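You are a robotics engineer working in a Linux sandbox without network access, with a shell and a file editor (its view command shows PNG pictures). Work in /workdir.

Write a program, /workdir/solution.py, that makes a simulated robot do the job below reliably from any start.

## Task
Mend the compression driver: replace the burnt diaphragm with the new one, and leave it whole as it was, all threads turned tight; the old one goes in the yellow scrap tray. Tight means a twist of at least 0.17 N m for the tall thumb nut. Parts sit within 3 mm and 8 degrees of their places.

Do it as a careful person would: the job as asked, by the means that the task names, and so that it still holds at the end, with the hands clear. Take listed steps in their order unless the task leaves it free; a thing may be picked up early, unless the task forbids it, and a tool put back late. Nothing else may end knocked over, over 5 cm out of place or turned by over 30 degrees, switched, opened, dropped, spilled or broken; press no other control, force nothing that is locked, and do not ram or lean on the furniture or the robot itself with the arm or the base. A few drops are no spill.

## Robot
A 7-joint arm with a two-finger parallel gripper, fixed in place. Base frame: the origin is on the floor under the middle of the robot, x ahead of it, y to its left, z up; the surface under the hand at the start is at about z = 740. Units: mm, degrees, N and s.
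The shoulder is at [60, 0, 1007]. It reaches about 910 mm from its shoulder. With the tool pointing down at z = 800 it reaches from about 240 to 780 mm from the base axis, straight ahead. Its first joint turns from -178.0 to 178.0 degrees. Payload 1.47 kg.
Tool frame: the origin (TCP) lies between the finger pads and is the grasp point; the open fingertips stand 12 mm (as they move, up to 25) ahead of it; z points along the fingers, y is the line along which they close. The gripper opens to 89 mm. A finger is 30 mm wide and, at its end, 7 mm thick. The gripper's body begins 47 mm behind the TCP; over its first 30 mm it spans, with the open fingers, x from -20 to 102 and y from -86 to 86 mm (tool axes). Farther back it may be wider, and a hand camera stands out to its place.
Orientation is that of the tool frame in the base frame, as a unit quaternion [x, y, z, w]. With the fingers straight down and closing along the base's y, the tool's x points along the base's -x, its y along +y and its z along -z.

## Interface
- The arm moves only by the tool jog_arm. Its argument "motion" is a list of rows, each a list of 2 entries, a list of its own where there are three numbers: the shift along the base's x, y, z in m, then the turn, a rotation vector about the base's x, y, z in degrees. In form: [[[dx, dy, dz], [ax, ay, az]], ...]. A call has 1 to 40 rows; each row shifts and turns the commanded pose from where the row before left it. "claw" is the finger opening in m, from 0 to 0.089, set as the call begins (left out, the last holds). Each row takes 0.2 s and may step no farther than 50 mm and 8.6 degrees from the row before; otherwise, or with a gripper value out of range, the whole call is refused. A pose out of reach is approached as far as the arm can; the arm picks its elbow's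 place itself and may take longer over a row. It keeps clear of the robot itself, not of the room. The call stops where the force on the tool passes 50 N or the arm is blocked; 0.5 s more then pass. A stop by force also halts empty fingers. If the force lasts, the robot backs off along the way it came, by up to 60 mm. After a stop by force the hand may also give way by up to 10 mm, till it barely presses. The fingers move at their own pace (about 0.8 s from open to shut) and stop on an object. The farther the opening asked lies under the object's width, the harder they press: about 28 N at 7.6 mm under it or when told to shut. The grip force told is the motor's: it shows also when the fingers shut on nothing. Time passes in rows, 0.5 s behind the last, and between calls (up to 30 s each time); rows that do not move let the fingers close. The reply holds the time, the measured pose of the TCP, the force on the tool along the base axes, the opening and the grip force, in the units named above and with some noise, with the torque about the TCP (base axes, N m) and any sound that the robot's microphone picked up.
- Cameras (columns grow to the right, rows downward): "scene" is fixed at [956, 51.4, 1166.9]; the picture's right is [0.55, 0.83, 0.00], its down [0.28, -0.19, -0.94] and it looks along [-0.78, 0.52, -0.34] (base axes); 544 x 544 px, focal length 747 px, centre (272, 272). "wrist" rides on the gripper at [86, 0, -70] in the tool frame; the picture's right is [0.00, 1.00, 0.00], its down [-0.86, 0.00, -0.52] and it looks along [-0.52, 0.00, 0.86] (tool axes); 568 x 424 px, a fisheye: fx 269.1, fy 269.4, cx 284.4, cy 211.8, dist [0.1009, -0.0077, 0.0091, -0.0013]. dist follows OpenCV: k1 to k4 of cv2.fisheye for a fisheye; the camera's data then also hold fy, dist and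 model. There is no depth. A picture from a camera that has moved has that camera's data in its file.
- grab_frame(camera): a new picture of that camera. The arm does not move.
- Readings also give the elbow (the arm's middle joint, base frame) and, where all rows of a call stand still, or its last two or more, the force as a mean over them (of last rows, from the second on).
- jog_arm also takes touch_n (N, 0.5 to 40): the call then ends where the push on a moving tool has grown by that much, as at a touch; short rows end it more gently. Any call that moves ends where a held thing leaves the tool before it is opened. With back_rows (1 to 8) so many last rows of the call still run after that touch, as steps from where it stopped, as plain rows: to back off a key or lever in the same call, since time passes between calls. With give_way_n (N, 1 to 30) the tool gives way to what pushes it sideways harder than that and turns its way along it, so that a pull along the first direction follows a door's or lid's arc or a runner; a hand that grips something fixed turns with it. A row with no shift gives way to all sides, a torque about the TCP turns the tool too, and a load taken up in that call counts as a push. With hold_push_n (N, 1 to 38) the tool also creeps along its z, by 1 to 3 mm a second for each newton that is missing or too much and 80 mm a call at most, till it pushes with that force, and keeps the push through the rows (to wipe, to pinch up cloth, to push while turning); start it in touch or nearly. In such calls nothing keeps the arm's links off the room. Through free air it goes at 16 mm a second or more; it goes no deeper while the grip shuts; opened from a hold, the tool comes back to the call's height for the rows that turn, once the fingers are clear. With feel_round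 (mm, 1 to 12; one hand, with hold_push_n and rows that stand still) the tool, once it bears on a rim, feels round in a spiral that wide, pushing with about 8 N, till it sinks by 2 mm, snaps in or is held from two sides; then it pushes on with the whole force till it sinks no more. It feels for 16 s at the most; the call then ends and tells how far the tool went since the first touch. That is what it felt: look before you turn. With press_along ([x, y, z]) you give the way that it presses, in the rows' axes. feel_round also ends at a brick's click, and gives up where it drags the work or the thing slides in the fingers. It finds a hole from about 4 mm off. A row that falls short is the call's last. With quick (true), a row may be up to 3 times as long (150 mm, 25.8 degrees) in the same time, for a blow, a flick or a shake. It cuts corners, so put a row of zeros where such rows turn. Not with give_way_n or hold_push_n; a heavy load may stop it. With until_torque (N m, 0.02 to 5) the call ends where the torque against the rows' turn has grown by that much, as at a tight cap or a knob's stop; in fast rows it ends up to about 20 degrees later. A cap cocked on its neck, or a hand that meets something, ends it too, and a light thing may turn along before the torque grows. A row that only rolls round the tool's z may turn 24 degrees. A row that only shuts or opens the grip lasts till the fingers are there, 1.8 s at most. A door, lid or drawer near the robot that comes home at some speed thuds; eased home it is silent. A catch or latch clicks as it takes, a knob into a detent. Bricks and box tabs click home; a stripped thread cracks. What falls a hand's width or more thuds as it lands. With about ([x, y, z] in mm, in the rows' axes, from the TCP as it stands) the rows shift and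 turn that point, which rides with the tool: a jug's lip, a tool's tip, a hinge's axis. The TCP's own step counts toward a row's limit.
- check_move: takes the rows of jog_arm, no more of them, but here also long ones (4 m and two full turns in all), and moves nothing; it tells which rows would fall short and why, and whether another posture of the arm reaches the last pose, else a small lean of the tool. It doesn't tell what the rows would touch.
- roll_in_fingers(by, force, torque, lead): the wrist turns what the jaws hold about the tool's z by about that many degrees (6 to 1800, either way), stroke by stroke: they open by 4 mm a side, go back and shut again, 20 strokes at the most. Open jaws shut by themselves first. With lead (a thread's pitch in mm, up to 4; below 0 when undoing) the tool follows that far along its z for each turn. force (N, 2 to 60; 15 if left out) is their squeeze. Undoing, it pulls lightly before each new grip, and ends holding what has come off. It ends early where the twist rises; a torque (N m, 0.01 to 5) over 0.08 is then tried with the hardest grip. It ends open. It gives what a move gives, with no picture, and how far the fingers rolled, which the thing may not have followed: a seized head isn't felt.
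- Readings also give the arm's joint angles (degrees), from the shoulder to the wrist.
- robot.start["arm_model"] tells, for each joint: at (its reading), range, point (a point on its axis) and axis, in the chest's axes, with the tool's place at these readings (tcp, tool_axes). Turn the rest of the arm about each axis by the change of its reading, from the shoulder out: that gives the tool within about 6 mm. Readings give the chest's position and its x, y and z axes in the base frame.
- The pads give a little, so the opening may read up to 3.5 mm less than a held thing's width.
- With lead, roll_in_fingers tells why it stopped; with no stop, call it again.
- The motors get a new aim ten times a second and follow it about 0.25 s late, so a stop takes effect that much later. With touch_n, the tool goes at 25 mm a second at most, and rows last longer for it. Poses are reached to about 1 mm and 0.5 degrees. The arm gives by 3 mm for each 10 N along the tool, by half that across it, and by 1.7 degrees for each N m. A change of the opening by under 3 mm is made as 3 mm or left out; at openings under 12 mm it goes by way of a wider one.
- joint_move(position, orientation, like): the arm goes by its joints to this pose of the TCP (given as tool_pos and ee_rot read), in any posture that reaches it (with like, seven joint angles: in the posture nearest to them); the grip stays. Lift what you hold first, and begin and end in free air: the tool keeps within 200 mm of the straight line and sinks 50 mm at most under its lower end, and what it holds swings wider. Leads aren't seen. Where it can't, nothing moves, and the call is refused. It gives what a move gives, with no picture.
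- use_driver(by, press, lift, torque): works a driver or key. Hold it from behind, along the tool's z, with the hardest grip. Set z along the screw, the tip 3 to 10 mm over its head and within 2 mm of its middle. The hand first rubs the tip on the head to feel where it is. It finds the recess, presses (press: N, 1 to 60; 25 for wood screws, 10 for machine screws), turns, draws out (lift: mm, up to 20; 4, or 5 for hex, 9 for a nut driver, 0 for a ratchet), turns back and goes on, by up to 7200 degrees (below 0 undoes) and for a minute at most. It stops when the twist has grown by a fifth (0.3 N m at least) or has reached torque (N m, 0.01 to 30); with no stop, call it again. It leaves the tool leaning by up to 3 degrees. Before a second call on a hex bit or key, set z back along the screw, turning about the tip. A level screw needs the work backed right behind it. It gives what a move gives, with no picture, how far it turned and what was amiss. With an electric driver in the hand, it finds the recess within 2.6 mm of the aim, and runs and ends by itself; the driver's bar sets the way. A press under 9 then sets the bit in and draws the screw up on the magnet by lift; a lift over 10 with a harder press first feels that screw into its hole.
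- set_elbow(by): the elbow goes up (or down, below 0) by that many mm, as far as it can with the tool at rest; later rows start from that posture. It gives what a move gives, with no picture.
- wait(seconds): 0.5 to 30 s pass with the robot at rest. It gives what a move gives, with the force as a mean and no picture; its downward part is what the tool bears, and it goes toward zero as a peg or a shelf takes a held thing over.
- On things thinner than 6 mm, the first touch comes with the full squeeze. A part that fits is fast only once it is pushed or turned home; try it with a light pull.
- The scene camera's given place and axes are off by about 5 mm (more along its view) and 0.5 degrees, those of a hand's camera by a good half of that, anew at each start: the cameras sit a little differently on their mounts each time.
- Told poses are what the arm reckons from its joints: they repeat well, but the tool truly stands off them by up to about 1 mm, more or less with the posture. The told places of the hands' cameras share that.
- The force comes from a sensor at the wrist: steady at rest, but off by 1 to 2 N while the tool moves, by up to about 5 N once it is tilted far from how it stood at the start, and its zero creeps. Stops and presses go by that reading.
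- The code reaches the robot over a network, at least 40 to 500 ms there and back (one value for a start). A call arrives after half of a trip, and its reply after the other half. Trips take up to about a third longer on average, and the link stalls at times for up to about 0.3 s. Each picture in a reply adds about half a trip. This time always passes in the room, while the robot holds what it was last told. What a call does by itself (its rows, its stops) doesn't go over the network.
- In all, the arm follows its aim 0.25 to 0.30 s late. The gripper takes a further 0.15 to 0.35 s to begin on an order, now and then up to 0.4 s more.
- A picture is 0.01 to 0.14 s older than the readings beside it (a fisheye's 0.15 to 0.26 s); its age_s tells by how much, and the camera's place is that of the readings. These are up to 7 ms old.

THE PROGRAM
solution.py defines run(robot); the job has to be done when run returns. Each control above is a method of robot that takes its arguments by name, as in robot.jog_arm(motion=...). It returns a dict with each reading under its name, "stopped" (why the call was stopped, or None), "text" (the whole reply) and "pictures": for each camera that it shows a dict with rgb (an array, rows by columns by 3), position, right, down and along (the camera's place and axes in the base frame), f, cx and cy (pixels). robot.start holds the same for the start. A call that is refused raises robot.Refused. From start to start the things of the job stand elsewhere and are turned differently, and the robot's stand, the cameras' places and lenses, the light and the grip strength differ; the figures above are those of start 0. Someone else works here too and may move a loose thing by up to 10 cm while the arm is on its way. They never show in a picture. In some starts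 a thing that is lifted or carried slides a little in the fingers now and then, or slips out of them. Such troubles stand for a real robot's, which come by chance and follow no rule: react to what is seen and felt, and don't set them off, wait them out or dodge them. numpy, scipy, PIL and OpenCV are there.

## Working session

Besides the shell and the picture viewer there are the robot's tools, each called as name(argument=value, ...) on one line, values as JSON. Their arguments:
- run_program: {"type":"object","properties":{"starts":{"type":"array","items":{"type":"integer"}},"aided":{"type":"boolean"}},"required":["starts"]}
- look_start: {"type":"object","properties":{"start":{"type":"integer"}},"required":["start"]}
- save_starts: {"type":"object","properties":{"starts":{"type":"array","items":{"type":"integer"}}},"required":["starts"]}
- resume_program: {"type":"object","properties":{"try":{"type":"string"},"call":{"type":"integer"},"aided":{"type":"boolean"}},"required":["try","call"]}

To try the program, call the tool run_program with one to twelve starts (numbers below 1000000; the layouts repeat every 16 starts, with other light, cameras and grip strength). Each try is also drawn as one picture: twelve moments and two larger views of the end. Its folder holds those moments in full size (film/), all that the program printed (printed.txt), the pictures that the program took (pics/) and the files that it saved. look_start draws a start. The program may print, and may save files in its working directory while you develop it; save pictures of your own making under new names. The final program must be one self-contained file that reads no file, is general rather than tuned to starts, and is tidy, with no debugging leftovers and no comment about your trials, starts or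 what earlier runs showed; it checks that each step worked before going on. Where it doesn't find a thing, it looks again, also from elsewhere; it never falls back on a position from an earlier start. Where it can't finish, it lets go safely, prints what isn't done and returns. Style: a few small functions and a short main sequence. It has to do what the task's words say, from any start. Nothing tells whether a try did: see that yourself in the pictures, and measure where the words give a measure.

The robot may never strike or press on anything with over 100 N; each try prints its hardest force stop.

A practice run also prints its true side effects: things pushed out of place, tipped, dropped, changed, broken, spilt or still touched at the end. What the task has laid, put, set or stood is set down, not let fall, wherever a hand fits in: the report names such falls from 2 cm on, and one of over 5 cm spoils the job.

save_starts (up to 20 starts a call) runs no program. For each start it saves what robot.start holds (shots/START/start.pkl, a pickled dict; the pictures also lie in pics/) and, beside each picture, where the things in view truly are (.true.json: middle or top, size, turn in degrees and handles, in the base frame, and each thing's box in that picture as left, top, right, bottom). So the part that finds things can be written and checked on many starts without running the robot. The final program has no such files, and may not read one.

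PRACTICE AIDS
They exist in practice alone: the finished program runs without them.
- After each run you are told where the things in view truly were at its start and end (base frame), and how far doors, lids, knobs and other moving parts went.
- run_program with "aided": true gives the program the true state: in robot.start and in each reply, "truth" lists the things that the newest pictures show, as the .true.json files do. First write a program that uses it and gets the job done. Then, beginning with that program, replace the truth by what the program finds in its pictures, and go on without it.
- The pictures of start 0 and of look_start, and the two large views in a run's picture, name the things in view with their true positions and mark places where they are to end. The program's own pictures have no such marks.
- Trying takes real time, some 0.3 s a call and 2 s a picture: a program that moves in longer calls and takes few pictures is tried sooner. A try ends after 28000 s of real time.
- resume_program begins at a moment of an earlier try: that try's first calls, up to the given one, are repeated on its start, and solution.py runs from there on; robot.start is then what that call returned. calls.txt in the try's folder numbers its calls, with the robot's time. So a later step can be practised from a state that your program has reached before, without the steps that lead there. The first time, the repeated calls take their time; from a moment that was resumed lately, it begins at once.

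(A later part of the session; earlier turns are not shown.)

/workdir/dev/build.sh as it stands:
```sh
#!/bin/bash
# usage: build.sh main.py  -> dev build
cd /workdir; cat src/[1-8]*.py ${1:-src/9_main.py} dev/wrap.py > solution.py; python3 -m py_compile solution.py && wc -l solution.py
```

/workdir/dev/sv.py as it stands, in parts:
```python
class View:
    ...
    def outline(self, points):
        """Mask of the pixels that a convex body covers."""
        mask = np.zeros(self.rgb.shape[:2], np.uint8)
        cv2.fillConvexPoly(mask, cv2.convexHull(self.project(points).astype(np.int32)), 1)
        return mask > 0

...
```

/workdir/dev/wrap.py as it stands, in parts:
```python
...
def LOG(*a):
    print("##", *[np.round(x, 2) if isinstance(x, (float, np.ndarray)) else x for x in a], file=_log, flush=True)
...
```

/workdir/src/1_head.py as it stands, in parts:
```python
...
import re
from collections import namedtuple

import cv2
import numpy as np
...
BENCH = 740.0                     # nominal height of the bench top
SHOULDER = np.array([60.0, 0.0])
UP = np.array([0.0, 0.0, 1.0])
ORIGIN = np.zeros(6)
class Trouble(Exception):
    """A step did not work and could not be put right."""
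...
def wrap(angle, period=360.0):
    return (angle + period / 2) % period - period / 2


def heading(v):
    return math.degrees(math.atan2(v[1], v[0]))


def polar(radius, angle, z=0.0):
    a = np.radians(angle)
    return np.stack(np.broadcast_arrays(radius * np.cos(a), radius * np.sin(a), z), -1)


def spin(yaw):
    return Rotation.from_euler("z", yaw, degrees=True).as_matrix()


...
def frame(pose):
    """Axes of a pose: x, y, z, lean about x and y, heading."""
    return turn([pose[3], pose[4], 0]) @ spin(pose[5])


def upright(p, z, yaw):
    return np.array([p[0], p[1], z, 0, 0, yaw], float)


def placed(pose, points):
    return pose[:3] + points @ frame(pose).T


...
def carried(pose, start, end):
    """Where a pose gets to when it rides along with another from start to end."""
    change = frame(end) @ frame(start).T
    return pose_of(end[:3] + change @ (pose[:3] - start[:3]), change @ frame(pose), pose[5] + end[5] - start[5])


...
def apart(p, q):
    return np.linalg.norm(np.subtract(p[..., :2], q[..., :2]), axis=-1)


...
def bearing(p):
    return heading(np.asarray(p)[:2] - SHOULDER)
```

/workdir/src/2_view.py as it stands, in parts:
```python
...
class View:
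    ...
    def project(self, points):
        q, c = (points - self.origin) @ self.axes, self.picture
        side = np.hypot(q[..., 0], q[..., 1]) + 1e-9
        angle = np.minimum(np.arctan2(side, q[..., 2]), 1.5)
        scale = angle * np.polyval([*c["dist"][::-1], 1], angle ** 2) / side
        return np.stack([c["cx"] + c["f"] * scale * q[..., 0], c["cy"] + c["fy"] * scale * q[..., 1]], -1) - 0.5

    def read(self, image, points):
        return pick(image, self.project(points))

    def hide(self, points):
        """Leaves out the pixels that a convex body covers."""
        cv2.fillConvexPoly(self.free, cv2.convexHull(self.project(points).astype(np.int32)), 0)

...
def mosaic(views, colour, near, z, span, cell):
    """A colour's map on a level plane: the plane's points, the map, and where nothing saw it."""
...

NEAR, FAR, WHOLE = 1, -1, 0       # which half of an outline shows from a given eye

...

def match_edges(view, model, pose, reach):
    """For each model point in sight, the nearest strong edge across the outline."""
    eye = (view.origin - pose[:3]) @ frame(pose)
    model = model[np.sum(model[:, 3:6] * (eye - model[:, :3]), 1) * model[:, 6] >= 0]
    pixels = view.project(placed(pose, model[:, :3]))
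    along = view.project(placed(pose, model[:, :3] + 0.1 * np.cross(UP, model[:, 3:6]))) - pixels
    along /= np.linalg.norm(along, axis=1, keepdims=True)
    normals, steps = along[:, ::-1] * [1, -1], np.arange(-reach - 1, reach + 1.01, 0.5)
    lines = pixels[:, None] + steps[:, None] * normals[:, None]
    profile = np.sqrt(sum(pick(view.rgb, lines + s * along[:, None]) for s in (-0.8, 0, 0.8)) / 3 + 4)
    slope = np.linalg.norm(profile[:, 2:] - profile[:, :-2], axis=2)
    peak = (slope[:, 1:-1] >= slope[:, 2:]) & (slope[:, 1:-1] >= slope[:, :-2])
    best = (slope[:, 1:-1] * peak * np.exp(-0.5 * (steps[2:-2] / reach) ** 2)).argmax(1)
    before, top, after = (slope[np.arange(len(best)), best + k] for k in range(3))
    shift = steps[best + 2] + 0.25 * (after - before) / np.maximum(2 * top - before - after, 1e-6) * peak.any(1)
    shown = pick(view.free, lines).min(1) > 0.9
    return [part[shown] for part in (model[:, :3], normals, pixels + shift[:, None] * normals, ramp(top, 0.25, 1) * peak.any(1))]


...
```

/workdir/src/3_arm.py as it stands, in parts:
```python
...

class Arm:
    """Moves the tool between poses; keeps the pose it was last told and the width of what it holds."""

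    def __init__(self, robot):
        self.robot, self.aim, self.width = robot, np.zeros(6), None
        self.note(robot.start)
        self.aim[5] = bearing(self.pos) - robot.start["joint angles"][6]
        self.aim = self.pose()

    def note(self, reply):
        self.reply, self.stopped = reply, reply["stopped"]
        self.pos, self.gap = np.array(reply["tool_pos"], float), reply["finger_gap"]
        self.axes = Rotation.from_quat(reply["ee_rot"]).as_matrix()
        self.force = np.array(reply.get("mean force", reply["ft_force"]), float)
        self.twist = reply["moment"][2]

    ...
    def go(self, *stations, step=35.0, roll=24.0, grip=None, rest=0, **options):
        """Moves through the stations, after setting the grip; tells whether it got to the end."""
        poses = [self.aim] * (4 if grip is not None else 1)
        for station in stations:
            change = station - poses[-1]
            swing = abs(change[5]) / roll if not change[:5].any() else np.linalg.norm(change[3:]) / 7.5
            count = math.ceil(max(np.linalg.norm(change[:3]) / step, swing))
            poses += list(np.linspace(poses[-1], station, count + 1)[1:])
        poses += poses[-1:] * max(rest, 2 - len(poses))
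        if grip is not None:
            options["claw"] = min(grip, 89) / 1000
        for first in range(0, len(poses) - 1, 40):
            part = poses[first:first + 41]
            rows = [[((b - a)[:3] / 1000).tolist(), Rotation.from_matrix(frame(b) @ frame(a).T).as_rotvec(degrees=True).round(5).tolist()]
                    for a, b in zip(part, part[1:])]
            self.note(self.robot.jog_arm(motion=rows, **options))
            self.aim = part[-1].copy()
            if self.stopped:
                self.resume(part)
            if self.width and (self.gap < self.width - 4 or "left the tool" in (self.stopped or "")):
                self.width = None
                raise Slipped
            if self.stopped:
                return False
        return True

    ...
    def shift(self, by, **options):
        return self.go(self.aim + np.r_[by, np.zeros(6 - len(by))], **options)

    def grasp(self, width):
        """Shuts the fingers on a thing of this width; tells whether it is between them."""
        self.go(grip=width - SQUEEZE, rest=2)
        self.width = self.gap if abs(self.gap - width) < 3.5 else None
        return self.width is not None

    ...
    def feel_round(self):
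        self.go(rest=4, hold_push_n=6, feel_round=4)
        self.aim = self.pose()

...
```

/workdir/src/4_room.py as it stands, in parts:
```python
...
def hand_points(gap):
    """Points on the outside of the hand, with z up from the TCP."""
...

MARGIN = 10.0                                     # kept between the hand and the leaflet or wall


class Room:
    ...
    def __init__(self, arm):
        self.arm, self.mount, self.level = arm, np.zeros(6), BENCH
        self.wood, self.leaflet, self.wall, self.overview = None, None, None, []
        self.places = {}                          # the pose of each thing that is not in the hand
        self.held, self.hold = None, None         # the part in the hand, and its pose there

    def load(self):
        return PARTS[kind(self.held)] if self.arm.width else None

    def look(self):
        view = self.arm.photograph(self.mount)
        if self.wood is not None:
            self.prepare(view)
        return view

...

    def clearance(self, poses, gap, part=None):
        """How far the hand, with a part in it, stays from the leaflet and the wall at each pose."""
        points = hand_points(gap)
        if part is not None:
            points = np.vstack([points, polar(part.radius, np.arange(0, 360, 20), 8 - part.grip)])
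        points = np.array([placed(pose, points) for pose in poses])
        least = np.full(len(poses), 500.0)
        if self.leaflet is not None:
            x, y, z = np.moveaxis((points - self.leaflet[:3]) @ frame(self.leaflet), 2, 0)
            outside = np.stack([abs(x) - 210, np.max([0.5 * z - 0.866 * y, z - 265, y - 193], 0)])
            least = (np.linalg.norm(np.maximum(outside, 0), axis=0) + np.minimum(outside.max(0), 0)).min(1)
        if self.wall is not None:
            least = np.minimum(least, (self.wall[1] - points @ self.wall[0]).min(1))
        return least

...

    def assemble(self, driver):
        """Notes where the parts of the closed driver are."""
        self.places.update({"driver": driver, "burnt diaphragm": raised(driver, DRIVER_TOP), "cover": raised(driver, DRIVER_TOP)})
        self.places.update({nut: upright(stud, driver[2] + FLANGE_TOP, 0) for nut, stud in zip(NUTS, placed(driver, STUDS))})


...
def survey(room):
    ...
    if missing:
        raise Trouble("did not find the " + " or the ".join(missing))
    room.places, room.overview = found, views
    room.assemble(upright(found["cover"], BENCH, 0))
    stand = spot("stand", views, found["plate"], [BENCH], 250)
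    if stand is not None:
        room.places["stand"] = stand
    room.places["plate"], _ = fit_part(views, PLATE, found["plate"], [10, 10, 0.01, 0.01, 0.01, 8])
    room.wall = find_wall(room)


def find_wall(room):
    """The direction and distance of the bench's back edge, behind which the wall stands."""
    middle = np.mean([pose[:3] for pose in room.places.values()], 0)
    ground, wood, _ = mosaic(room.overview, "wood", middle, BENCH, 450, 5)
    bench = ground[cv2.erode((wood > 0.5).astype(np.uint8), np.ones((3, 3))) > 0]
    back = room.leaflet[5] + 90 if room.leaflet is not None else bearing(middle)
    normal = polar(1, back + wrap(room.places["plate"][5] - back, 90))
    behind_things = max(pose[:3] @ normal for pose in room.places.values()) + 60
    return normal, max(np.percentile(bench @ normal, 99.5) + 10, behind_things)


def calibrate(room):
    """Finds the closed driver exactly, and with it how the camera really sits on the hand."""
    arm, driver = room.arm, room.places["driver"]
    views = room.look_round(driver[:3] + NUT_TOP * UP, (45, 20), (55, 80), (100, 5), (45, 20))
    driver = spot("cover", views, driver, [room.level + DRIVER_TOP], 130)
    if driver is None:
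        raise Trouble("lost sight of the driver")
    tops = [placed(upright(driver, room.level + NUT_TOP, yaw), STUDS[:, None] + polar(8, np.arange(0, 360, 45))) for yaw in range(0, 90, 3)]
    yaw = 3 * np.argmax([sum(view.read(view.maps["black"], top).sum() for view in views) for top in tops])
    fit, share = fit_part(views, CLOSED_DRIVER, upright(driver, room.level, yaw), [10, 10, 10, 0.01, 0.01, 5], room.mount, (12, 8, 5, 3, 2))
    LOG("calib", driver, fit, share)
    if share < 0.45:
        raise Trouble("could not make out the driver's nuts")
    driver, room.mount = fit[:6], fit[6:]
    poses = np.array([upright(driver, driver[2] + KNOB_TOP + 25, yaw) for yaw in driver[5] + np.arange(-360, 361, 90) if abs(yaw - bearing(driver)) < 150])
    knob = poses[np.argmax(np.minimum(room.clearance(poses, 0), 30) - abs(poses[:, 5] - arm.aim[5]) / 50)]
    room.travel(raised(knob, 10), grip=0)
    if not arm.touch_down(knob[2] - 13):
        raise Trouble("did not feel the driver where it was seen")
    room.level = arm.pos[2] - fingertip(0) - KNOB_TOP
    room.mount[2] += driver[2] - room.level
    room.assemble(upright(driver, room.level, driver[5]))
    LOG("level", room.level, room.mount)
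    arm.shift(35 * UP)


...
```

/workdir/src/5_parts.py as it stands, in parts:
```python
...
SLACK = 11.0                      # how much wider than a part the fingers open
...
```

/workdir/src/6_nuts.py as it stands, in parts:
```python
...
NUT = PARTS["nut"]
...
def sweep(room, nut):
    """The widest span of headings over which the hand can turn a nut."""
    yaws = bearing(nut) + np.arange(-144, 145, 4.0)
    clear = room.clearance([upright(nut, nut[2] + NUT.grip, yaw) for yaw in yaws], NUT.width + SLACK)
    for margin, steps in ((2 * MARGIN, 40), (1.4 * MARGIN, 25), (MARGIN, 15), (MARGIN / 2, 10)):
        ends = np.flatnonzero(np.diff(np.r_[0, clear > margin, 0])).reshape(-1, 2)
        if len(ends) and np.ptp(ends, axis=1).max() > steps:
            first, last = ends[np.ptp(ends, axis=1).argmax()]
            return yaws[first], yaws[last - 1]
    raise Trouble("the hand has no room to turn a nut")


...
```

```bash
cd /workdir && for s in 0 3; do awk '/=====/{printf "\n%s %s %s %s: ", $3,$4,$5,$6} / j /{for(i=1;i<=NF;i++) if($i=="j"){v=int($(i+1)); if (v!=last) printf "%d ", v; last=v}}' runs/019_start$s/log.txt | cut -c1-200 | head -9; done; python3 - <<'EOF'
import pickle,glob,numpy as np
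for st in (0,3):
  print(st)
  for f in sorted(glob.glob('/workdir/runs/019_start%d/v*.pkl'%st))[4:30:2]:
    l=pickle.load(open(f,'rb'))[1]; print(f[-7:-4],np.round(l['joint angles']).astype(int),np.round(l['tool_pos']).astype(int),round(np.hypot(l['tool_pos'][0]-60,l['tool_pos'][1])))
EOF
```

```text
find the things 0.0: 12 21 35 46 32 24 9 0 -24 -15 -3 4 
find the driver 50.5: 10 23 29 41 33 34 
find the plate 80.6: 54 50 36 
take off nut 1: 17 53 11 10 59 11 59 11 59 10 60 10 60 10 60 12 60 10 58 59 58 57 54 58 39 75 
take off nut 3: 66 28 21 23 71 22 71 21 70 21 70 22 71 22 71 21 71 70 71 20 70 71 72 121 126 141 138 137 147 
take off nut 2: 136 103 99 101 143 101 143 100 142 100 142 100 142 100 142 99 142 99 141 140 149 152 150 149 165 
take off nut 4: 137 149 108 109 155 109 155 109 155 109 155 108 155 109 154 108 154 108 152 153 147 145 139 134 
take off the cover: 113 127 142 151 131 133 132 123 126 127 121 106 72 64 

find the things 0.0: 15 6 -5 -15 
find the driver 14.4: -21 -14 -3 1 0 
find the plate 44.4: 30 2 3 -24 
take off nut 1: -50 -25 -26 -45 -25 -46 -25 -46 -25 -46 -24 -46 -24 -45 -23 -46 -23 -45 -44 15 16 15 -4 33 
take off nut 3: -1 -13 -8 -12 -15 -18 -20 -22 -23 -25 -26 -25 -27 -26 -27 -26 -28 34 35 36 33 56 5 
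take off nut 2: -17 12 11 12 -19 11 -20 10 -17 12 -18 12 -19 14 -17 13 -18 12 -20 -19 50 49 51 53 49 24 64 
take off nut 4: 49 76 52 51 88 51 88 51 88 50 88 48 88 47 87 49 87 50 87 88 90 144 143 141 143 119 149 
take off the cover: 116 85 54 40 53 54 53 41 40 42 21 43 55 
0
018 [ 78 -21  33 118  11  81 125] [-118  347 1070] 390
024 [106 -18   9 118   3  80 -63] [-118  347 1070] 390
031 [  87  -19  -25  117   -8   80 -128] [ 272  327 1070] 390
037 [ 61 -17  -3 118  -1  80  61] [ 272  328 1070] 390
043 [ 56  28  10  94  -6  59 115] [310 536 885] 592
049 [ 39  26  30  91 -14  67 -22] [324 518 940] 581
058 [ 43  20  55 131 -26  40 -95] [  1 447 808] 451
064 [ 68  14  36 132 -13  38 123] [-54 436 809] 451
070 [ 28  51  54  72 -40  76 -94] [380 562 894] 647
103 [ 61  15  40 126 -13  43 122] [-22 466 836] 473
109 [  4  40  67 102 -40  66 -86] [354 469 885] 553
138 [-15  -7 121 138  10  39  -7] [-54 405 828] 421
148 [ -47   -6  147  134    4   42 -119] [-15 431 845] 438
3
017 [ -31   -5  -22  137   -3   48 -110] [ 308 -326  886] 410
023 [-46 -12  -4 134  -1  58  31] [ 318 -304  940] 399
032 [ -8 -18  30 163  17  34 103] [337  99 809] 294
038 [  30  -18  -24  164  -13   33 -106] [349  42 808] 292
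044 [-13  -6 -25 136  -3  50 118] [ 386 -253  895] 413
078 [  18  -15   -4  156   -2   38 -113] [375  82 837] 326
084 [-52  -2  -1 134   0  49 113] [ 312 -342  886] 425
113 [-17 -36  35 169  28  45 -18] [306  49 828] 251
125 [  -3  -30    5  166    4   44 -122] [327   8 845] 267
131 [-58 -13  12 143   4  50 114] [ 322 -269  894] 376
166 [  -4  -28   24  165   17   42 -127] [324  84 836] 277
172 [-95   6  49 127  -5  50 117] [ 377 -330  885] 458
200 [-138   22  145  160  -20   40   14] [360  48 831] 303
```

```bash
cd /workdir && cat > dev/t11.py <<'EOF'
import pickle,glob,numpy as np
from scipy.spatial.transform import Rotation as R
from scipy.optimize import least_squares
m=pickle.load(open('/workdir/shots/0/start.pkl','rb'))['arm_model']
def fk(q):
    p=np.array(m['tcp']); A=np.array(m['tool_axes']).T
    for k in range(6,-1,-1):
        r=R.from_rotvec(np.array(m['axis'][k])/np.linalg.norm(m['axis'][k])*(q[k]-m['at'][k]),degrees=True).as_matrix(); c=np.array(m['point'][k])
        p=c+r@(p-c); A=r@A
    return p+[0,0,1007],A
def ik(p,A):
    b=np.degrees(np.arctan2(p[1],p[0]-60))
    def q(x): return np.array([x[0],x[1],0,x[2],x[3],x[4],x[5]])
    return lambda j7: q(least_squares(lambda x:np.r_[fk(q(x))[0]-p,200*(fk(q(x))[1]-A).ravel()],[b,0,120,0,50,j7]).x)
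out=[]
for f in sorted(glob.glob('/workdir/runs/019_start[03]/v*.pkl'))[::2]:
    l=pickle.load(open(f,'rb'))[1]; q0=np.array(l['joint angles']); p,A=fk(q0); q1=ik(p,A)(q0[6])
    P=np.array([fk(q0+(q1-q0)*t)[0]-p for t in np.linspace(0,1,21)])
    out.append((abs(q0[2]),q0[1],q1[1],np.linalg.norm(P[:,:2],axis=1).max(),P[:,2].min(),P[:,2].max(),q1[6]-q0[6]))
for o in sorted(out)[::3]: print(np.round(o).astype(int))
EOF
python3 dev/t11.py
```

```text
[ 1 -2 -2  0  0  0  0]
[  4 -12 -12   0   0   0  -1]
[ 6 48 48  0  0  0 -2]
[10 28 28  0 -1  0 -4]
[13 32 32  1 -2  0 -5]
[22 -5 -5  0  0  1 -2]
[ 24 -28 -26   1   0   3  12]
[30 26 23  2 -7  0 -9]
[ 32  22  18   3  -7   0 -10]
[ 35 -22 -17   3   0   9  12]
[ 39  54  48   9 -17   0 -14]
[ 48  42  32  15 -28   0 -21]
[ 51  45  32  19 -33   0 -23]
[ 56  48  31  28 -42   0 -27]
[ 66   9   4   4 -12   0  -8]
[ 67 -68 -30  10   0  52  47]
[ 67 -69 -30  10   0  53  47]
[ 67 -69 -30  10   0  53  48]
[ 72 -77 -16  32   0 114  52]
[ 76 -78  -4  49   0 169  51]
[ 86 -38  -2  20   0  93  34]
[ 94 -61  21  76   0 315  36]
[ 98 -26   5  19   0  96  24]
[106 -34   9  36   0 136  32]
[ 110   36  -13   78 -104    0  -33]
[118 -38  20  43   0 233  29]
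[121  -5   2   9   0  22   5]
[135  -4   3   8   0  22   3]
[139 -31  25  28   0 265  15]
[144 -43  37  69   0 418  14]
[147  17 -14  48 -84   0 -10]
[150 -15  13  27   0 116   8]
[151 -15  13  25   0 120   8]
```

```bash
cd /workdir
cat > dev/e14.py <<'EOF'

def run(robot):
    arm=Arm(robot); J=lambda: np.round(arm.reply["joint angles"]).astype(int).tolist()
    def elbow():
        t=arm.reply["time_s"]; p=arm.pos; r=robot.set_elbow(by=300); arm.note(r); LOG("elbow",round(r["time_s"]-t,1),J(),arm.pos-p,r["text"].split("\n")[-1][:150])
    def jm():
        t=arm.reply["time_s"]; p=arm.pos; q=arm.reply["joint angles"]; b=bearing(arm.pos)
        r=robot.joint_move(position=arm.aim[:3].tolist(),orientation=Rotation.from_matrix(frame(arm.aim)*[1,-1,-1]).as_quat().tolist(),like=[b,q[1],0,q[3],0,q[5],b-arm.aim[5]]); arm.note(r)
        LOG("jm",round(r["time_s"]-t,1),J(),arm.pos-p,r["text"].split("\n")[-1][:150])
    def check(pose):
        a=arm.aim; n=12; P=np.linspace(a,pose,n+1)
        rows=[[((b-a)[:3]/1000).tolist(),Rotation.from_matrix(frame(b)@frame(a).T).as_rotvec(degrees=True).tolist()] for a,b in zip(P,P[1:])]
        return robot.check_move(motion=rows)
    A=upright([330,0],950,0); B=upright([330,-330],950,0); C=upright([520,-330],950,0)
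    arm.go(upright(arm.aim,1000,arm.aim[5]),A); LOG(J())
    for P in (B,A,C):
        for k in range(2):
            arm.go(upright(A,950,110),upright(B,950,80),upright(B,950,-150),upright(A,950,-110)); LOG("loop",J())
        arm.go(upright(P,950,bearing(P))); LOG("at",J()); elbow(); jm(); arm.go(rest=2); LOG(arm.pos-arm.aim[:3],J())
    arm.go(A); jm()
    r=check(upright([320,0],830,0)); LOG({k:v for k,v in r.items() if k!="pictures"})
    r=check(upright([200,0],830,0)); LOG({k:v for k,v in r.items() if k!="pictures"})
    for z in (770,800,840,900):
        LOG(z,[(x,"".join("x" if "short by" in check(upright([x,0],z,yaw))["text"] else "." for yaw in (-150,-90,0,90,150))) for x in (220,240,260,280,300)])
    for x in (310,380,480,600,680):
        arm.go(upright([x,0],1000,0)); jm(); out=[]
        for d in range(-180,180,30):
            lean=40*polar(1,d+90)[:2]
            out.append((d,"".join("x" if "short by" in check(np.r_[x,0,780,lean,wrap(d+f)])["text"] else "." for f in (0,180))))
        LOG(x,out)
EOF
dev/build.sh dev/e14.py
```

```text
1132 solution.py
```

run_program(starts=[3], aided=true)

```text
start 3: the program ran to its end; ended at 123 s after 254 calls; force stops 2, the hardest at 67 N; side effects: none; picture: runs/020_start3/film.png
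truly, at the start (base frame, mm): compression driver middle [315.0, -311.0, 773.0], turned -82.0 degrees; new diaphragm middle [381.0, 13.0, 754.0], turned -179.0 degrees; driver cover middle [315.0, -311.0, 809.0], turned -82.0 degrees; tall thumb nut middle [278.0, -283.0, 819.0], turned -82.0 degrees; tall thumb nut middle [287.0, -348.0, 819.0], turned -82.0 degrees; tall thumb nut middle [353.0, -339.0, 819.0], turned -82.0 degrees; tall thumb nut middle [343.0, -274.0, 819.0], turned -82.0 degrees; yellow scrap tray top [511.0, -261.0, 744.0], turned 176.0 degrees
truly, at the end (base frame, mm): compression driver middle [315.0, -311.0, 773.0], turned -82.0 degrees; new diaphragm middle [381.0, 13.0, 754.0], turned -179.0 degrees; driver cover middle [315.0, -311.0, 809.0], turned -82.0 degrees; tall thumb nut middle [278.0, -283.0, 819.0], turned -82.0 degrees; tall thumb nut middle [287.0, -348.0, 819.0], turned -82.0 degrees; tall thumb nut middle [353.0, -339.0, 819.0], turned -82.0 degrees; tall thumb nut middle [343.0, -274.0, 819.0], turned -82.0 degrees; yellow scrap tray top [511.0, -261.0, 744.0], turned 176.0 degrees; leaflet middle [534.0, 40.0, 873.0], turned -88.0 degrees; scrap tray middle [511.0, -261.0, 754.0], turned 176.0 degrees
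```

```bash
cd /workdir && grep -E "^##|Error|line" runs/020_start3/log.txt | cut -c1-700
```

```text
## [-2, -41, 2, 154, 1, 66, -1]
## loop [6, -41, -5, 154, -4, 67, 113]
## loop [25, -44, -21, 154, -16, 69, 125]
## at [38, -43, -74, 125, -42, 75, 33]
## elbow 1.4 [10, -14, -58, 127, -14, 61, 11] [0.3 0.5 0.8] chest axes: [[1.0, 0.0, 0.0], [0.0, 1.0, 0.0], [0.0, 0.0, 1.0]]
## jm 2.0 [-45, -7, -5, 128, 0, 59, 0] [ 0.6 -0.5 -0.1] chest axes: [[1.0, 0.0, 0.0], [0.0, 1.0, 0.0], [0.0, 0.0, 1.0]]
## [-0.3 -0.4  0. ] [-45, -7, -5, 128, -1, 59, 0]
## loop [-10, -41, 9, 154, 6, 67, 104]
## loop [15, -42, -13, 154, -9, 67, 118]
## at [42, -50, -35, 153, -27, 73, 25]
## elbow 1.6 [0, -41, 0, 154, 0, 66, 0] [0.1 0.1 0.2] chest axes: [[1.0, 0.0, 0.0], [0.0, 1.0, 0.0], [0.0, 0.0, 1.0]]
## jm 0.8 [0, -41, 0, 154, 0, 66, 0] [0.  0.  0.1] chest axes: [[1.0, 0.0, 0.0], [0.0, 1.0, 0.0], [0.0, 0.0, 1.0]]
## [0.  0.3 0.1] [0, -41, 0, 154, 0, 66, 0]
## loop [8, -41, -7, 154, -5, 66, 115]
## loop [27, -44, -23, 154, -17, 69, 126]
## at [95, -35, -115, 93, -33, 73, 21]
## elbow 1.4 [116, -22, -146, 95, -14, 67, 9] [-0.7  0.4 -0.9] chest axes: [[1.0, 0.0, 0.0], [0.0, 1.0, 0.0], [0.0, 0.0, 1.0]]
## jm 3.8 [-34, 19, -2, 95, 0, 66, 0] [-0.8 -0.4  0.6] chest axes: [[1.0, 0.0, 0.0], [0.0, 1.0, 0.0], [0.0, 0.0, 1.0]]
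## [-0.2  0.2  0.2] [-34, 19, -2, 95, 0, 66, 0]
## jm 1.2 [-1, -41, 1, 154, 1, 66, -1] [ 0.8  0.  -0.3] chest axes: [[1.0, 0.0, 0.0], [0.0, 1.0, 0.0], [0.0, 0.0, 1.0]]
## {'stopped': None, 'text': 'every row is in reach', 'every row is in reach': '', 'truth': [{'name': 'compression driver', 'centre': [315.0, -311.0, 773.0], 'size': [120.0, 120.0, 66.0], 'yaw': -82.0, 'tilt': 0, 'foot_top_z': [740.0, 806.0]}, {'name': 'new diaphragm', 'centre': [381.0, 13.0, 754.0], 'size': [55.0, 55.0, 16.0], 'yaw': -179.0, 'tilt': 12, 'foot_top_z': [740.0, 767.0]}, {'name': 'driver cover', 'centre': [315.0, -311.0, 809.0], 'size': [113.0, 113.0, 38.0], 'yaw': -82.0, 'tilt': 0, 'foot_top_z': [790.0, 827.0]}, {'name': 'tall thumb nut', 'centre': [278.0, -283.0, 819.0], 'size': [25.0, 25.0, 42.0], 'yaw': -82.0, 'tilt': 0, 'foot_top_z': [798.0, 840.0]}, {'name': 'tall thumb n
## {'stopped': None, 'text': 'would fall short: row 12 (row 12: joint 2, 4 at its end (1 is at the shoulder); short by 6.0 mm and 0.0 degrees; another posture of the arm reaches the last pose)', 'would fall short': 'row 12 (row 12: joint 2, 4 at its end (1 is at the shoulder); short by 6.0 mm and 0.0 degrees; another posture of the arm reaches the last pose)', 'truth': [{'name': 'compression driver', 'centre': [315.0, -311.0, 773.0], 'size': [120.0, 120.0, 66.0], 'yaw': -82.0, 'tilt': 0, 'foot_top_z': [740.0, 806.0]}, {'name': 'new diaphragm', 'centre': [381.0, 13.0, 754.0], 'size': [55.0, 55.0, 16.0], 'yaw': -179.0, 'tilt': 12, 'foot_top_z': [740.0, 767.0]}, {'name': 'driver cover', 'centre
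## 770 [(220, 'xxxxx'), (240, 'x....'), (260, '.....'), (280, '.....'), (300, '.....')]
## 800 [(220, 'xxxxx'), (240, 'x....'), (260, '.....'), (280, '.....'), (300, '.....')]
## 840 [(220, 'x....'), (240, '.....'), (260, '.....'), (280, '.....'), (300, '.....')]
## 900 [(220, '.....'), (240, '.....'), (260, '.....'), (280, '.....'), (300, '.....')]
## jm 0.9 [0, -47, 0, 149, 0, 77, 0] [0.1 0.  0.3] chest axes: [[1.0, 0.0, 0.0], [0.0, 1.0, -0.0001], [0.0, 0.0001, 1.0]]
## 310 [(-180, 'xx'), (-150, 'xx'), (-120, '..'), (-90, '..'), (-60, '..'), (-30, '..'), (0, '..'), (30, '..'), (60, '..'), (90, '..'), (120, '..'), (150, 'xx')]
## jm 0.8 [0, -31, 0, 140, 0, 71, 0] [-0.3 -0.1 -0.4] chest axes: [[1.0, 0.0, 0.0], [0.0, 1.0, 0.0], [0.0, 0.0, 1.0]]
## 380 [(-180, 'x.'), (-150, '..'), (-120, '..'), (-90, '..'), (-60, '..'), (-30, '..'), (0, '..'), (30, '..'), (60, '..'), (90, '..'), (120, '..'), (150, '..')]
## jm 0.9 [0, -11, 0, 123, 0, 68, 0] [-0.5  0.3 -0.5] chest axes: [[1.0, 0.0, 0.0], [0.0, 1.0, 0.0], [0.0, 0.0, 1.0]]
## 480 [(-180, '..'), (-150, '..'), (-120, '..'), (-90, '..'), (-60, '..'), (-30, '..'), (0, '..'), (30, '..'), (60, '..'), (90, '..'), (120, '..'), (150, '..')]
## jm 0.9 [0, 1, 0, 110, 0, 69, 0] [-0.1  0.   0.1] stops so far: 1, the hardest at 50 N
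## 600 [(-180, '..'), (-150, '..'), (-120, '..'), (-90, '..'), (-60, '..'), (-30, '..'), (0, '..'), (30, '..'), (60, '..'), (90, '..'), (120, '..'), (150, '..')]
## jm 0.9 [0, 0, 0, 113, 0, 64, 0] [-0.1 -0.5  0. ] stops so far: 2, the hardest at 67 N
## 680 [(-180, '..'), (-150, '..'), (-120, '..'), (-90, '..'), (-60, '..'), (-30, 'xx'), (0, 'xx'), (30, 'xx'), (60, '..'), (90, '..'), (120, '..'), (150, '..')]
```

```bash
cd /workdir && cp -r src src_019 && python3 - <<'EOF'
def sub(p, a, b):
    s=open(p).read(); assert s.count(a)==1, (p, a, s.count(a)); open(p,'w').write(s.replace(a,b))
def between(p, a, b, new):
    s=open(p).read(); i=s.index(a); j=s.index(b,i) if b else len(s); open(p,'w').write(s[:i]+new+s[j:])
V,A,R,P,N='src/2_view.py','src/3_arm.py','src/4_room.py','src/5_parts.py','src/6_nuts.py'
# ---- view: cylinder flanks
sub(V,'NEAR, FAR, WHOLE = 1, -1, 0       # which half of an outline shows from a given eye','NEAR, FAR, WHOLE, FLANK = 1, -1, 0, 2             # which part of an outline shows from a given eye')
sub(V,'''def match_edges(view''','''def flanks(bottom, top, radius):
    """Rows along the two sides of an upright cylinder, which turn with the eye."""
    return np.array([[x, 0, z, 0, 0, 0, FLANK] for x in (-radius, radius) for z in np.arange(bottom, top, 0.7)])


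def match_edges(view''')
sub(V,'''    pixels = view.project(placed(pose, model[:, :3]))
    along = view.project(placed(pose, model[:, :3] + 0.1 * np.cross(UP, model[:, 3:6]))) - pixels
''','''    flank = model[:, 6:] == FLANK
    points = np.where(flank, model[:, :3] @ spin(heading(eye) + 90).T, model[:, :3])
    pixels = view.project(placed(pose, points))
    along = view.project(placed(pose, points + 0.1 * np.where(flank, UP, np.cross(UP, model[:, 3:6])))) - pixels
''')
sub(V,'for part in (model[:, :3], normals,','for part in (points, normals,')
# ---- arm
sub(A,'''        self.reply, self.stopped = reply, reply["stopped"]
''','''        self.reply, self.joints = reply, reply["joint angles"]
        self.stopped = reply["stopped"] or (SHORT if SHORT in reply["text"] else None)
''')
sub(A,'''

class Arm:''','''SHORT = "out of reach"


class Arm:''')
sub(A,'bearing(self.pos) - robot.start["joint angles"][6]','bearing(self.pos) - self.joints[6]')
sub(A,'np.linalg.norm(change[3:]) / 7.5','np.linalg.norm(change[3:]) / 7.2')
sub(A,'''        row = re.search(r"row (\\d+)", self.stopped)
''','''        row = re.search(r"row (\\d+)", self.reply["text"])
''')
sub(A,'self.go(rest=4, hold_push_n=6, feel_round=4)','self.go(rest=4, hold_push_n=6, feel_round=4, press_along=[0, 0, -1])')
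sub(A,'''    def grasp(self, width):''','''    def straighten(self):
        """Brings the elbow back up into the arm's plane, from which moves and turns let it wander."""
        if abs(self.joints[2]) > 30:
            self.note(self.robot.set_elbow(by=300))
        if abs(self.joints[2]) > 30:
            here, way = self.aim, bearing(self.aim)
            self.shift((20 if abs(self.joints[2]) < 80 else 150) * UP)
            like = [way, 0, 0, self.joints[3], 0, self.joints[5], way - here[5]]
            quaternion = Rotation.from_matrix(frame(here) * [1, -1, -1]).as_quat()
            with suppress(self.robot.Refused):
                self.note(self.robot.joint_move(position=self.aim[:3].tolist(), orientation=quaternion.tolist(), like=like))
            self.go(here)

    def grasp(self, width):''')
sub('src/1_head.py','from collections import namedtuple\n','from collections import namedtuple\nfrom contextlib import suppress\n')
# ---- room
between(R,'    def clearance(self','    def assemble(self','''    def body(self, gap):
        """Points on the hand at this opening, and on the part that it holds."""
        load = [placed(self.hold, self.load().outline[::3, :3])] if self.load() else []
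        return np.vstack([hand_points(gap)] + load)

    def clearance(self, poses, points):
        """How far these points of the hand stay from the leaflet and the wall at each pose."""
        points = np.array([placed(pose, points) for pose in poses])
        least = np.full(len(poses), 500.0)
        if self.leaflet is not None:
            x, y, z = np.moveaxis((points - self.leaflet[:3]) @ frame(self.leaflet), 2, 0)
            outside = np.stack([abs(x) - 210, np.max([0.5 * z - 0.866 * y, z - 265, y - 193], 0)])
            least = (np.linalg.norm(np.maximum(outside, 0), axis=0) + np.minimum(outside.max(0), 0)).min(1)
        if self.depth is not None:
            least = np.minimum(least, (self.depth[1] - points @ self.inward).min(1))
        return least

    def space(self, poses, points, above, but=None):
        """How far, sideways, these points of the hand stay from all that reaches up to them."""
        posts, least = self.posts(but), []
        for pose in poses:
            spots = placed(pose, points)
            spots = spots[spots[:, 2] < posts[:, 2].max() + above, None]
            least.append(np.where(spots[..., 2] < posts[:, 2] + above, apart(spots, posts) - posts[:, 3], 99).min(initial=99))
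        return np.array(least)

    def path(self, route, points):
        """Poses in short steps along a route, each high enough for these points to pass over all that is near."""
        legs = [np.linspace(a, b, 1 + math.ceil(max(apart(a, b) / 25, np.linalg.norm((b - a)[3:]) / 7, 1))) for a, b in zip(route, route[1:])]
        poses, posts = np.vstack([route[:1]] + [leg[1:] for leg in legs]), self.posts()
        lacks = [np.where(apart(spots, posts) < posts[:, 3] + BERTH, posts[:, 2] + BERTH - spots[..., 2], -999).max()
                 for spots in (placed(pose, points[points[:, 2] < 130])[:, None] for pose in poses)]
        steps = abs(np.arange(len(poses)) - np.arange(len(poses))[:, None])
        lowest = (poses[:, 2] + lacks - 20 * np.maximum(steps - 1, 0)).max(1)
        poses[:, 2] = lowest if self.load() else np.maximum(lowest, poses[:, 2])
        return poses

    def plan(self, start, goal, points):
        """The lowest and straightest path that is clear of the leaflet and the wall, with any load over the bench."""
        routes = [[start, goal], [start, np.r_[start[:3], goal[3:]], goal], [start, np.r_[goal[:3], start[3:]], goal]]
        for away in np.c_[np.outer([-40, -80, -130], self.inward), np.zeros((3, 3))]:
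            routes += [[start, (start + goal) / 2 + away, goal], [start, start + away, goal + away, goal]]
        for floor in (0, 120, 170, 240):
            for route in routes:
                poses = self.path(route, points)
                poses[:, 2] = np.maximum(poses[:, 2], self.level + floor)
                wrist = 175 - abs(poses[:, 5] - [bearing(pose) for pose in poses])
                inside = poses[:, :3] @ self.inward - self.depth[0] if self.load() else np.full(len(poses), 99)
                needs = ((self.clearance(poses, points), 25), (apart(poses, SHOULDER), 240), (wrist, 15), (inside, 70))
                if all(has.min() >= min(need, has[0] - 3, has[-1] - 3) for has, need in needs):
                    return poses
        return [np.r_[pose[:2], self.level + 360, pose[3:]] for pose in (start, goal)]

    def travel(self, goal, grip=None):
        """Goes over and round all that is in the way to the goal; tells whether the arm reaches it."""
        arm = self.arm
        for attempt in range(2):
            if attempt or not self.load():
                arm.straighten()
            if arm.go(*self.plan(arm.aim, goal, self.body(max(arm.gap, grip or 0))), goal, grip=grip):
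                if not self.load():
                    arm.straighten()
                return True
            if arm.stopped != SHORT:
                raise Trouble("the hand met something on its way")
        return False

    def look_round(self, p, *plan):
        """Pictures of a point, each from a height and a distance, at headings spread as widely as there is room."""
        arm, part, views = self.arm, self.load(), []
        gap = 70 if part is None else arm.gap
        points = self.body(gap)
        for k, (rise, ahead) in enumerate(plan):
            for extra in (0, 25, 50, 100, 200, 300):
                poses = np.array([upright(p - polar(ahead, yaw), p[2] + rise + extra, yaw) for yaw in bearing(p) + np.arange(-150, 151, 10.0)])
                free = (self.clearance(poses, points) > 1.5 * MARGIN) & (self.space(poses, points, 12) > 12) & (apart(poses, SHOULDER) > 210)
                if free.sum() >= 2 * len(plan):
                    break
            else:
                raise Trouble("the hand has no room to look")
            poses = poses[free]
            if not views:
                flip = abs(poses[0, 5] - arm.aim[5]) > abs(poses[-1, 5] - arm.aim[5])
            share = np.linspace(0.15, 0.85, len(plan))[::-1 if flip else 1][k]
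            choice = round(share * (len(poses) - 1)) if len(plan) > 1 else abs(poses[:, 5] - arm.aim[5]).argmin()
            self.travel(poses[choice], grip=gap if abs(arm.gap - gap) > 3 else None)
            views.append(self.look())
            if part is not None:
                views[-1].hide(placed(carried(self.hold, ORIGIN, arm.pose()), part.outline[:, :3] * [1.1, 1.1, 1]))
        return views

''')
sub(R,'''MARGIN = 10.0                                     # kept between the hand and the leaflet or wall
''','''MARGIN = 10.0                                     # kept between the hand and the leaflet or wall
BERTH = 22.0                                      # kept from all things on the way
''')
sub(R,'''        self.wood, self.leaflet, self.wall, self.overview = None, None, None, []
''','''        self.wood, self.leaflet, self.overview = None, None, []
        self.inward, self.depth = None, None      # the way across the bench, and its front edge and the wall along that way
''')
between(R,'def find_wall(room):','def calibrate(room):','''def find_edges(room):
    """Finds the bench's front edge and its back edge, behind which the wall stands."""
    middle = np.mean([pose[:3] for pose in room.places.values()], 0)
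    ground, wood, _ = mosaic(room.overview, "wood", middle, BENCH, 450, 5)
    bench = ground[cv2.erode((wood > 0.5).astype(np.uint8), np.ones((3, 3))) > 0]
    back = room.leaflet[5] + 90 if room.leaflet is not None else bearing(middle)
    room.inward = polar(1, back + wrap(room.places["plate"][5] - back, 90))
    behind_things = max(pose[:3] @ room.inward for pose in room.places.values()) + 60
    front, rear = np.percentile(bench @ room.inward, [1, 99.5])
    room.depth = front, max(rear + 10, behind_things)
    LOG("edges", room.inward, front, rear)


''')
s=open(R).read().replace('room.wall = find_wall(room)','find_edges(room)').replace('room.clearance(poses, 0)','room.clearance(poses, hand_points(0))'); open(R,'w').write(s)
s=open(N).read().replace('for yaw in yaws], NUT.width + SLACK)','for yaw in yaws], hand_points(NUT.width + SLACK))'); open(N,'w').write(s)
EOF
cat >> dev/lib.py <<'EOF'
EOF
cat dev/lib.py | head -40; grep picture runs/019_start0/log.txt | tail -14 | cut -c1-12 | tr '\n' ' '; python3 dev/show.py 3 0.8 019_0:547 019_0:553 019_0:559 019_0:562 019_0:565 019_0:571 2>&1 | tail -1
```

```text
import sys,glob,time,pickle
sys.path.insert(0,'/workdir/dev')
for f in sorted(glob.glob('/workdir/src/*.py')): exec(open(f).read())
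from truths import *
np.set_printoptions(precision=2,suppress=True,linewidth=220)
def LOG(*a): print('##',*a)
def pk(f,mount=np.zeros(6),wood=None):
    r,st=pickle.load(open(f,'rb')); v=View(r['pictures']['wrist'],np.array(st['tool_pos']),Rotation.from_quat(st['ee_rot']).as_matrix(),st['finger_gap'],mount)
    if wood is not None: v.paint(wood)
    return v
def crop(v,model,pose,sc=3,half=100,dots=True,gamma=.75):
    eye=(v.origin-pose[:3])@frame(pose); m=model[np.sum(model[:,3:6]*(eye-model[:,:3]),1)*model[:,6]>=0]
    uv=v.project(placed(pose,m[:,:3])); c=(uv.min(0)+uv.max(0))/2
    M=np.array([[sc,0,sc*(half-c[0])],[0,sc,sc*(half-c[1])]]); im=cv2.warpAffine((255*(v.rgb/255)**gamma).astype(np.uint8),M,(int(2*half*sc),int(2*half*sc)),flags=cv2.INTER_CUBIC)
    if dots:
        for q in uv@M[:,:2].T+M[:,2]: cv2.circle(im,(int(q[0]*16),int(q[1]*16)),10,(0,255,0),-1,shift=4)
    return im
def sheet_of(ims,cols,out='/workdir/pics/a.png'):
    ims=list(ims)
    while len(ims)%cols: ims.append(0*ims[0])
    cv2.imwrite(out,np.vstack([np.hstack(ims[i:i+cols]) for i in range(0,len(ims),cols)])[...,::-1])
def fit_dims(sets,make,dims,spread,reaches=(5,3,2,2),dspread=2.):
    """sets: list of (views,pose); make(dims)->model with a fixed number of rows"""
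    names=list(dims); n=len(names); x0=np.r_[[dims[k] for k in names],np.concatenate([p for _,p in sets])]; sp=np.r_[[dspread]*n,np.tile(spread,len(sets))]; x=x0.copy()
    for reach in reaches:
        mod=make(dict(zip(names,x))); M=[]
        for i,(V,_) in enumerate(sets):
            for v in V:
                P,N,T,W=match_edges(v,mod,x[n+6*i:][:6],reach); idx=np.linalg.norm(P[:,None]-mod[None,:,:3],axis=2).argmin(1); M.append((i,v,idx,N,T,W))
        w=np.concatenate([m[5] for m in M])
        def miss(x):
            mod=make(dict(zip(names,x)))
            return np.concatenate([np.sum((v.project(placed(x[n+6*i:][:6],mod[idx,:3]))-T)*N,1) for i,v,idx,N,T,W in M])
        def cost(x):
            m=miss(x); return np.r_[np.sqrt(w)*m/(1+(m*5/reach)**2)**.4,(x-x0)/sp]
        x=least_squares(cost,x,method='lm',x_scale=np.minimum(sp,1),max_nfev=12*len(x)).x
    d=dict(zip(names,np.round(x[:n],2).tolist())); print(d,'mad %.2f'%np.median(abs(miss(x))))
    return d,x[n:].reshape(-1,6)
def rimn(middle,radius,half=0,n=32):
    o=polar(1,np.linspace(0,360,n,endpoint=False)); return np.c_[middle+radius*o,o,np.full(n,half)]
534 picture  537 picture  547 picture  550 picture  553 picture  556 picture  559 picture  562 picture  565 picture  568 picture  571 picture  574 picture  577 picture  580 picture  
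```

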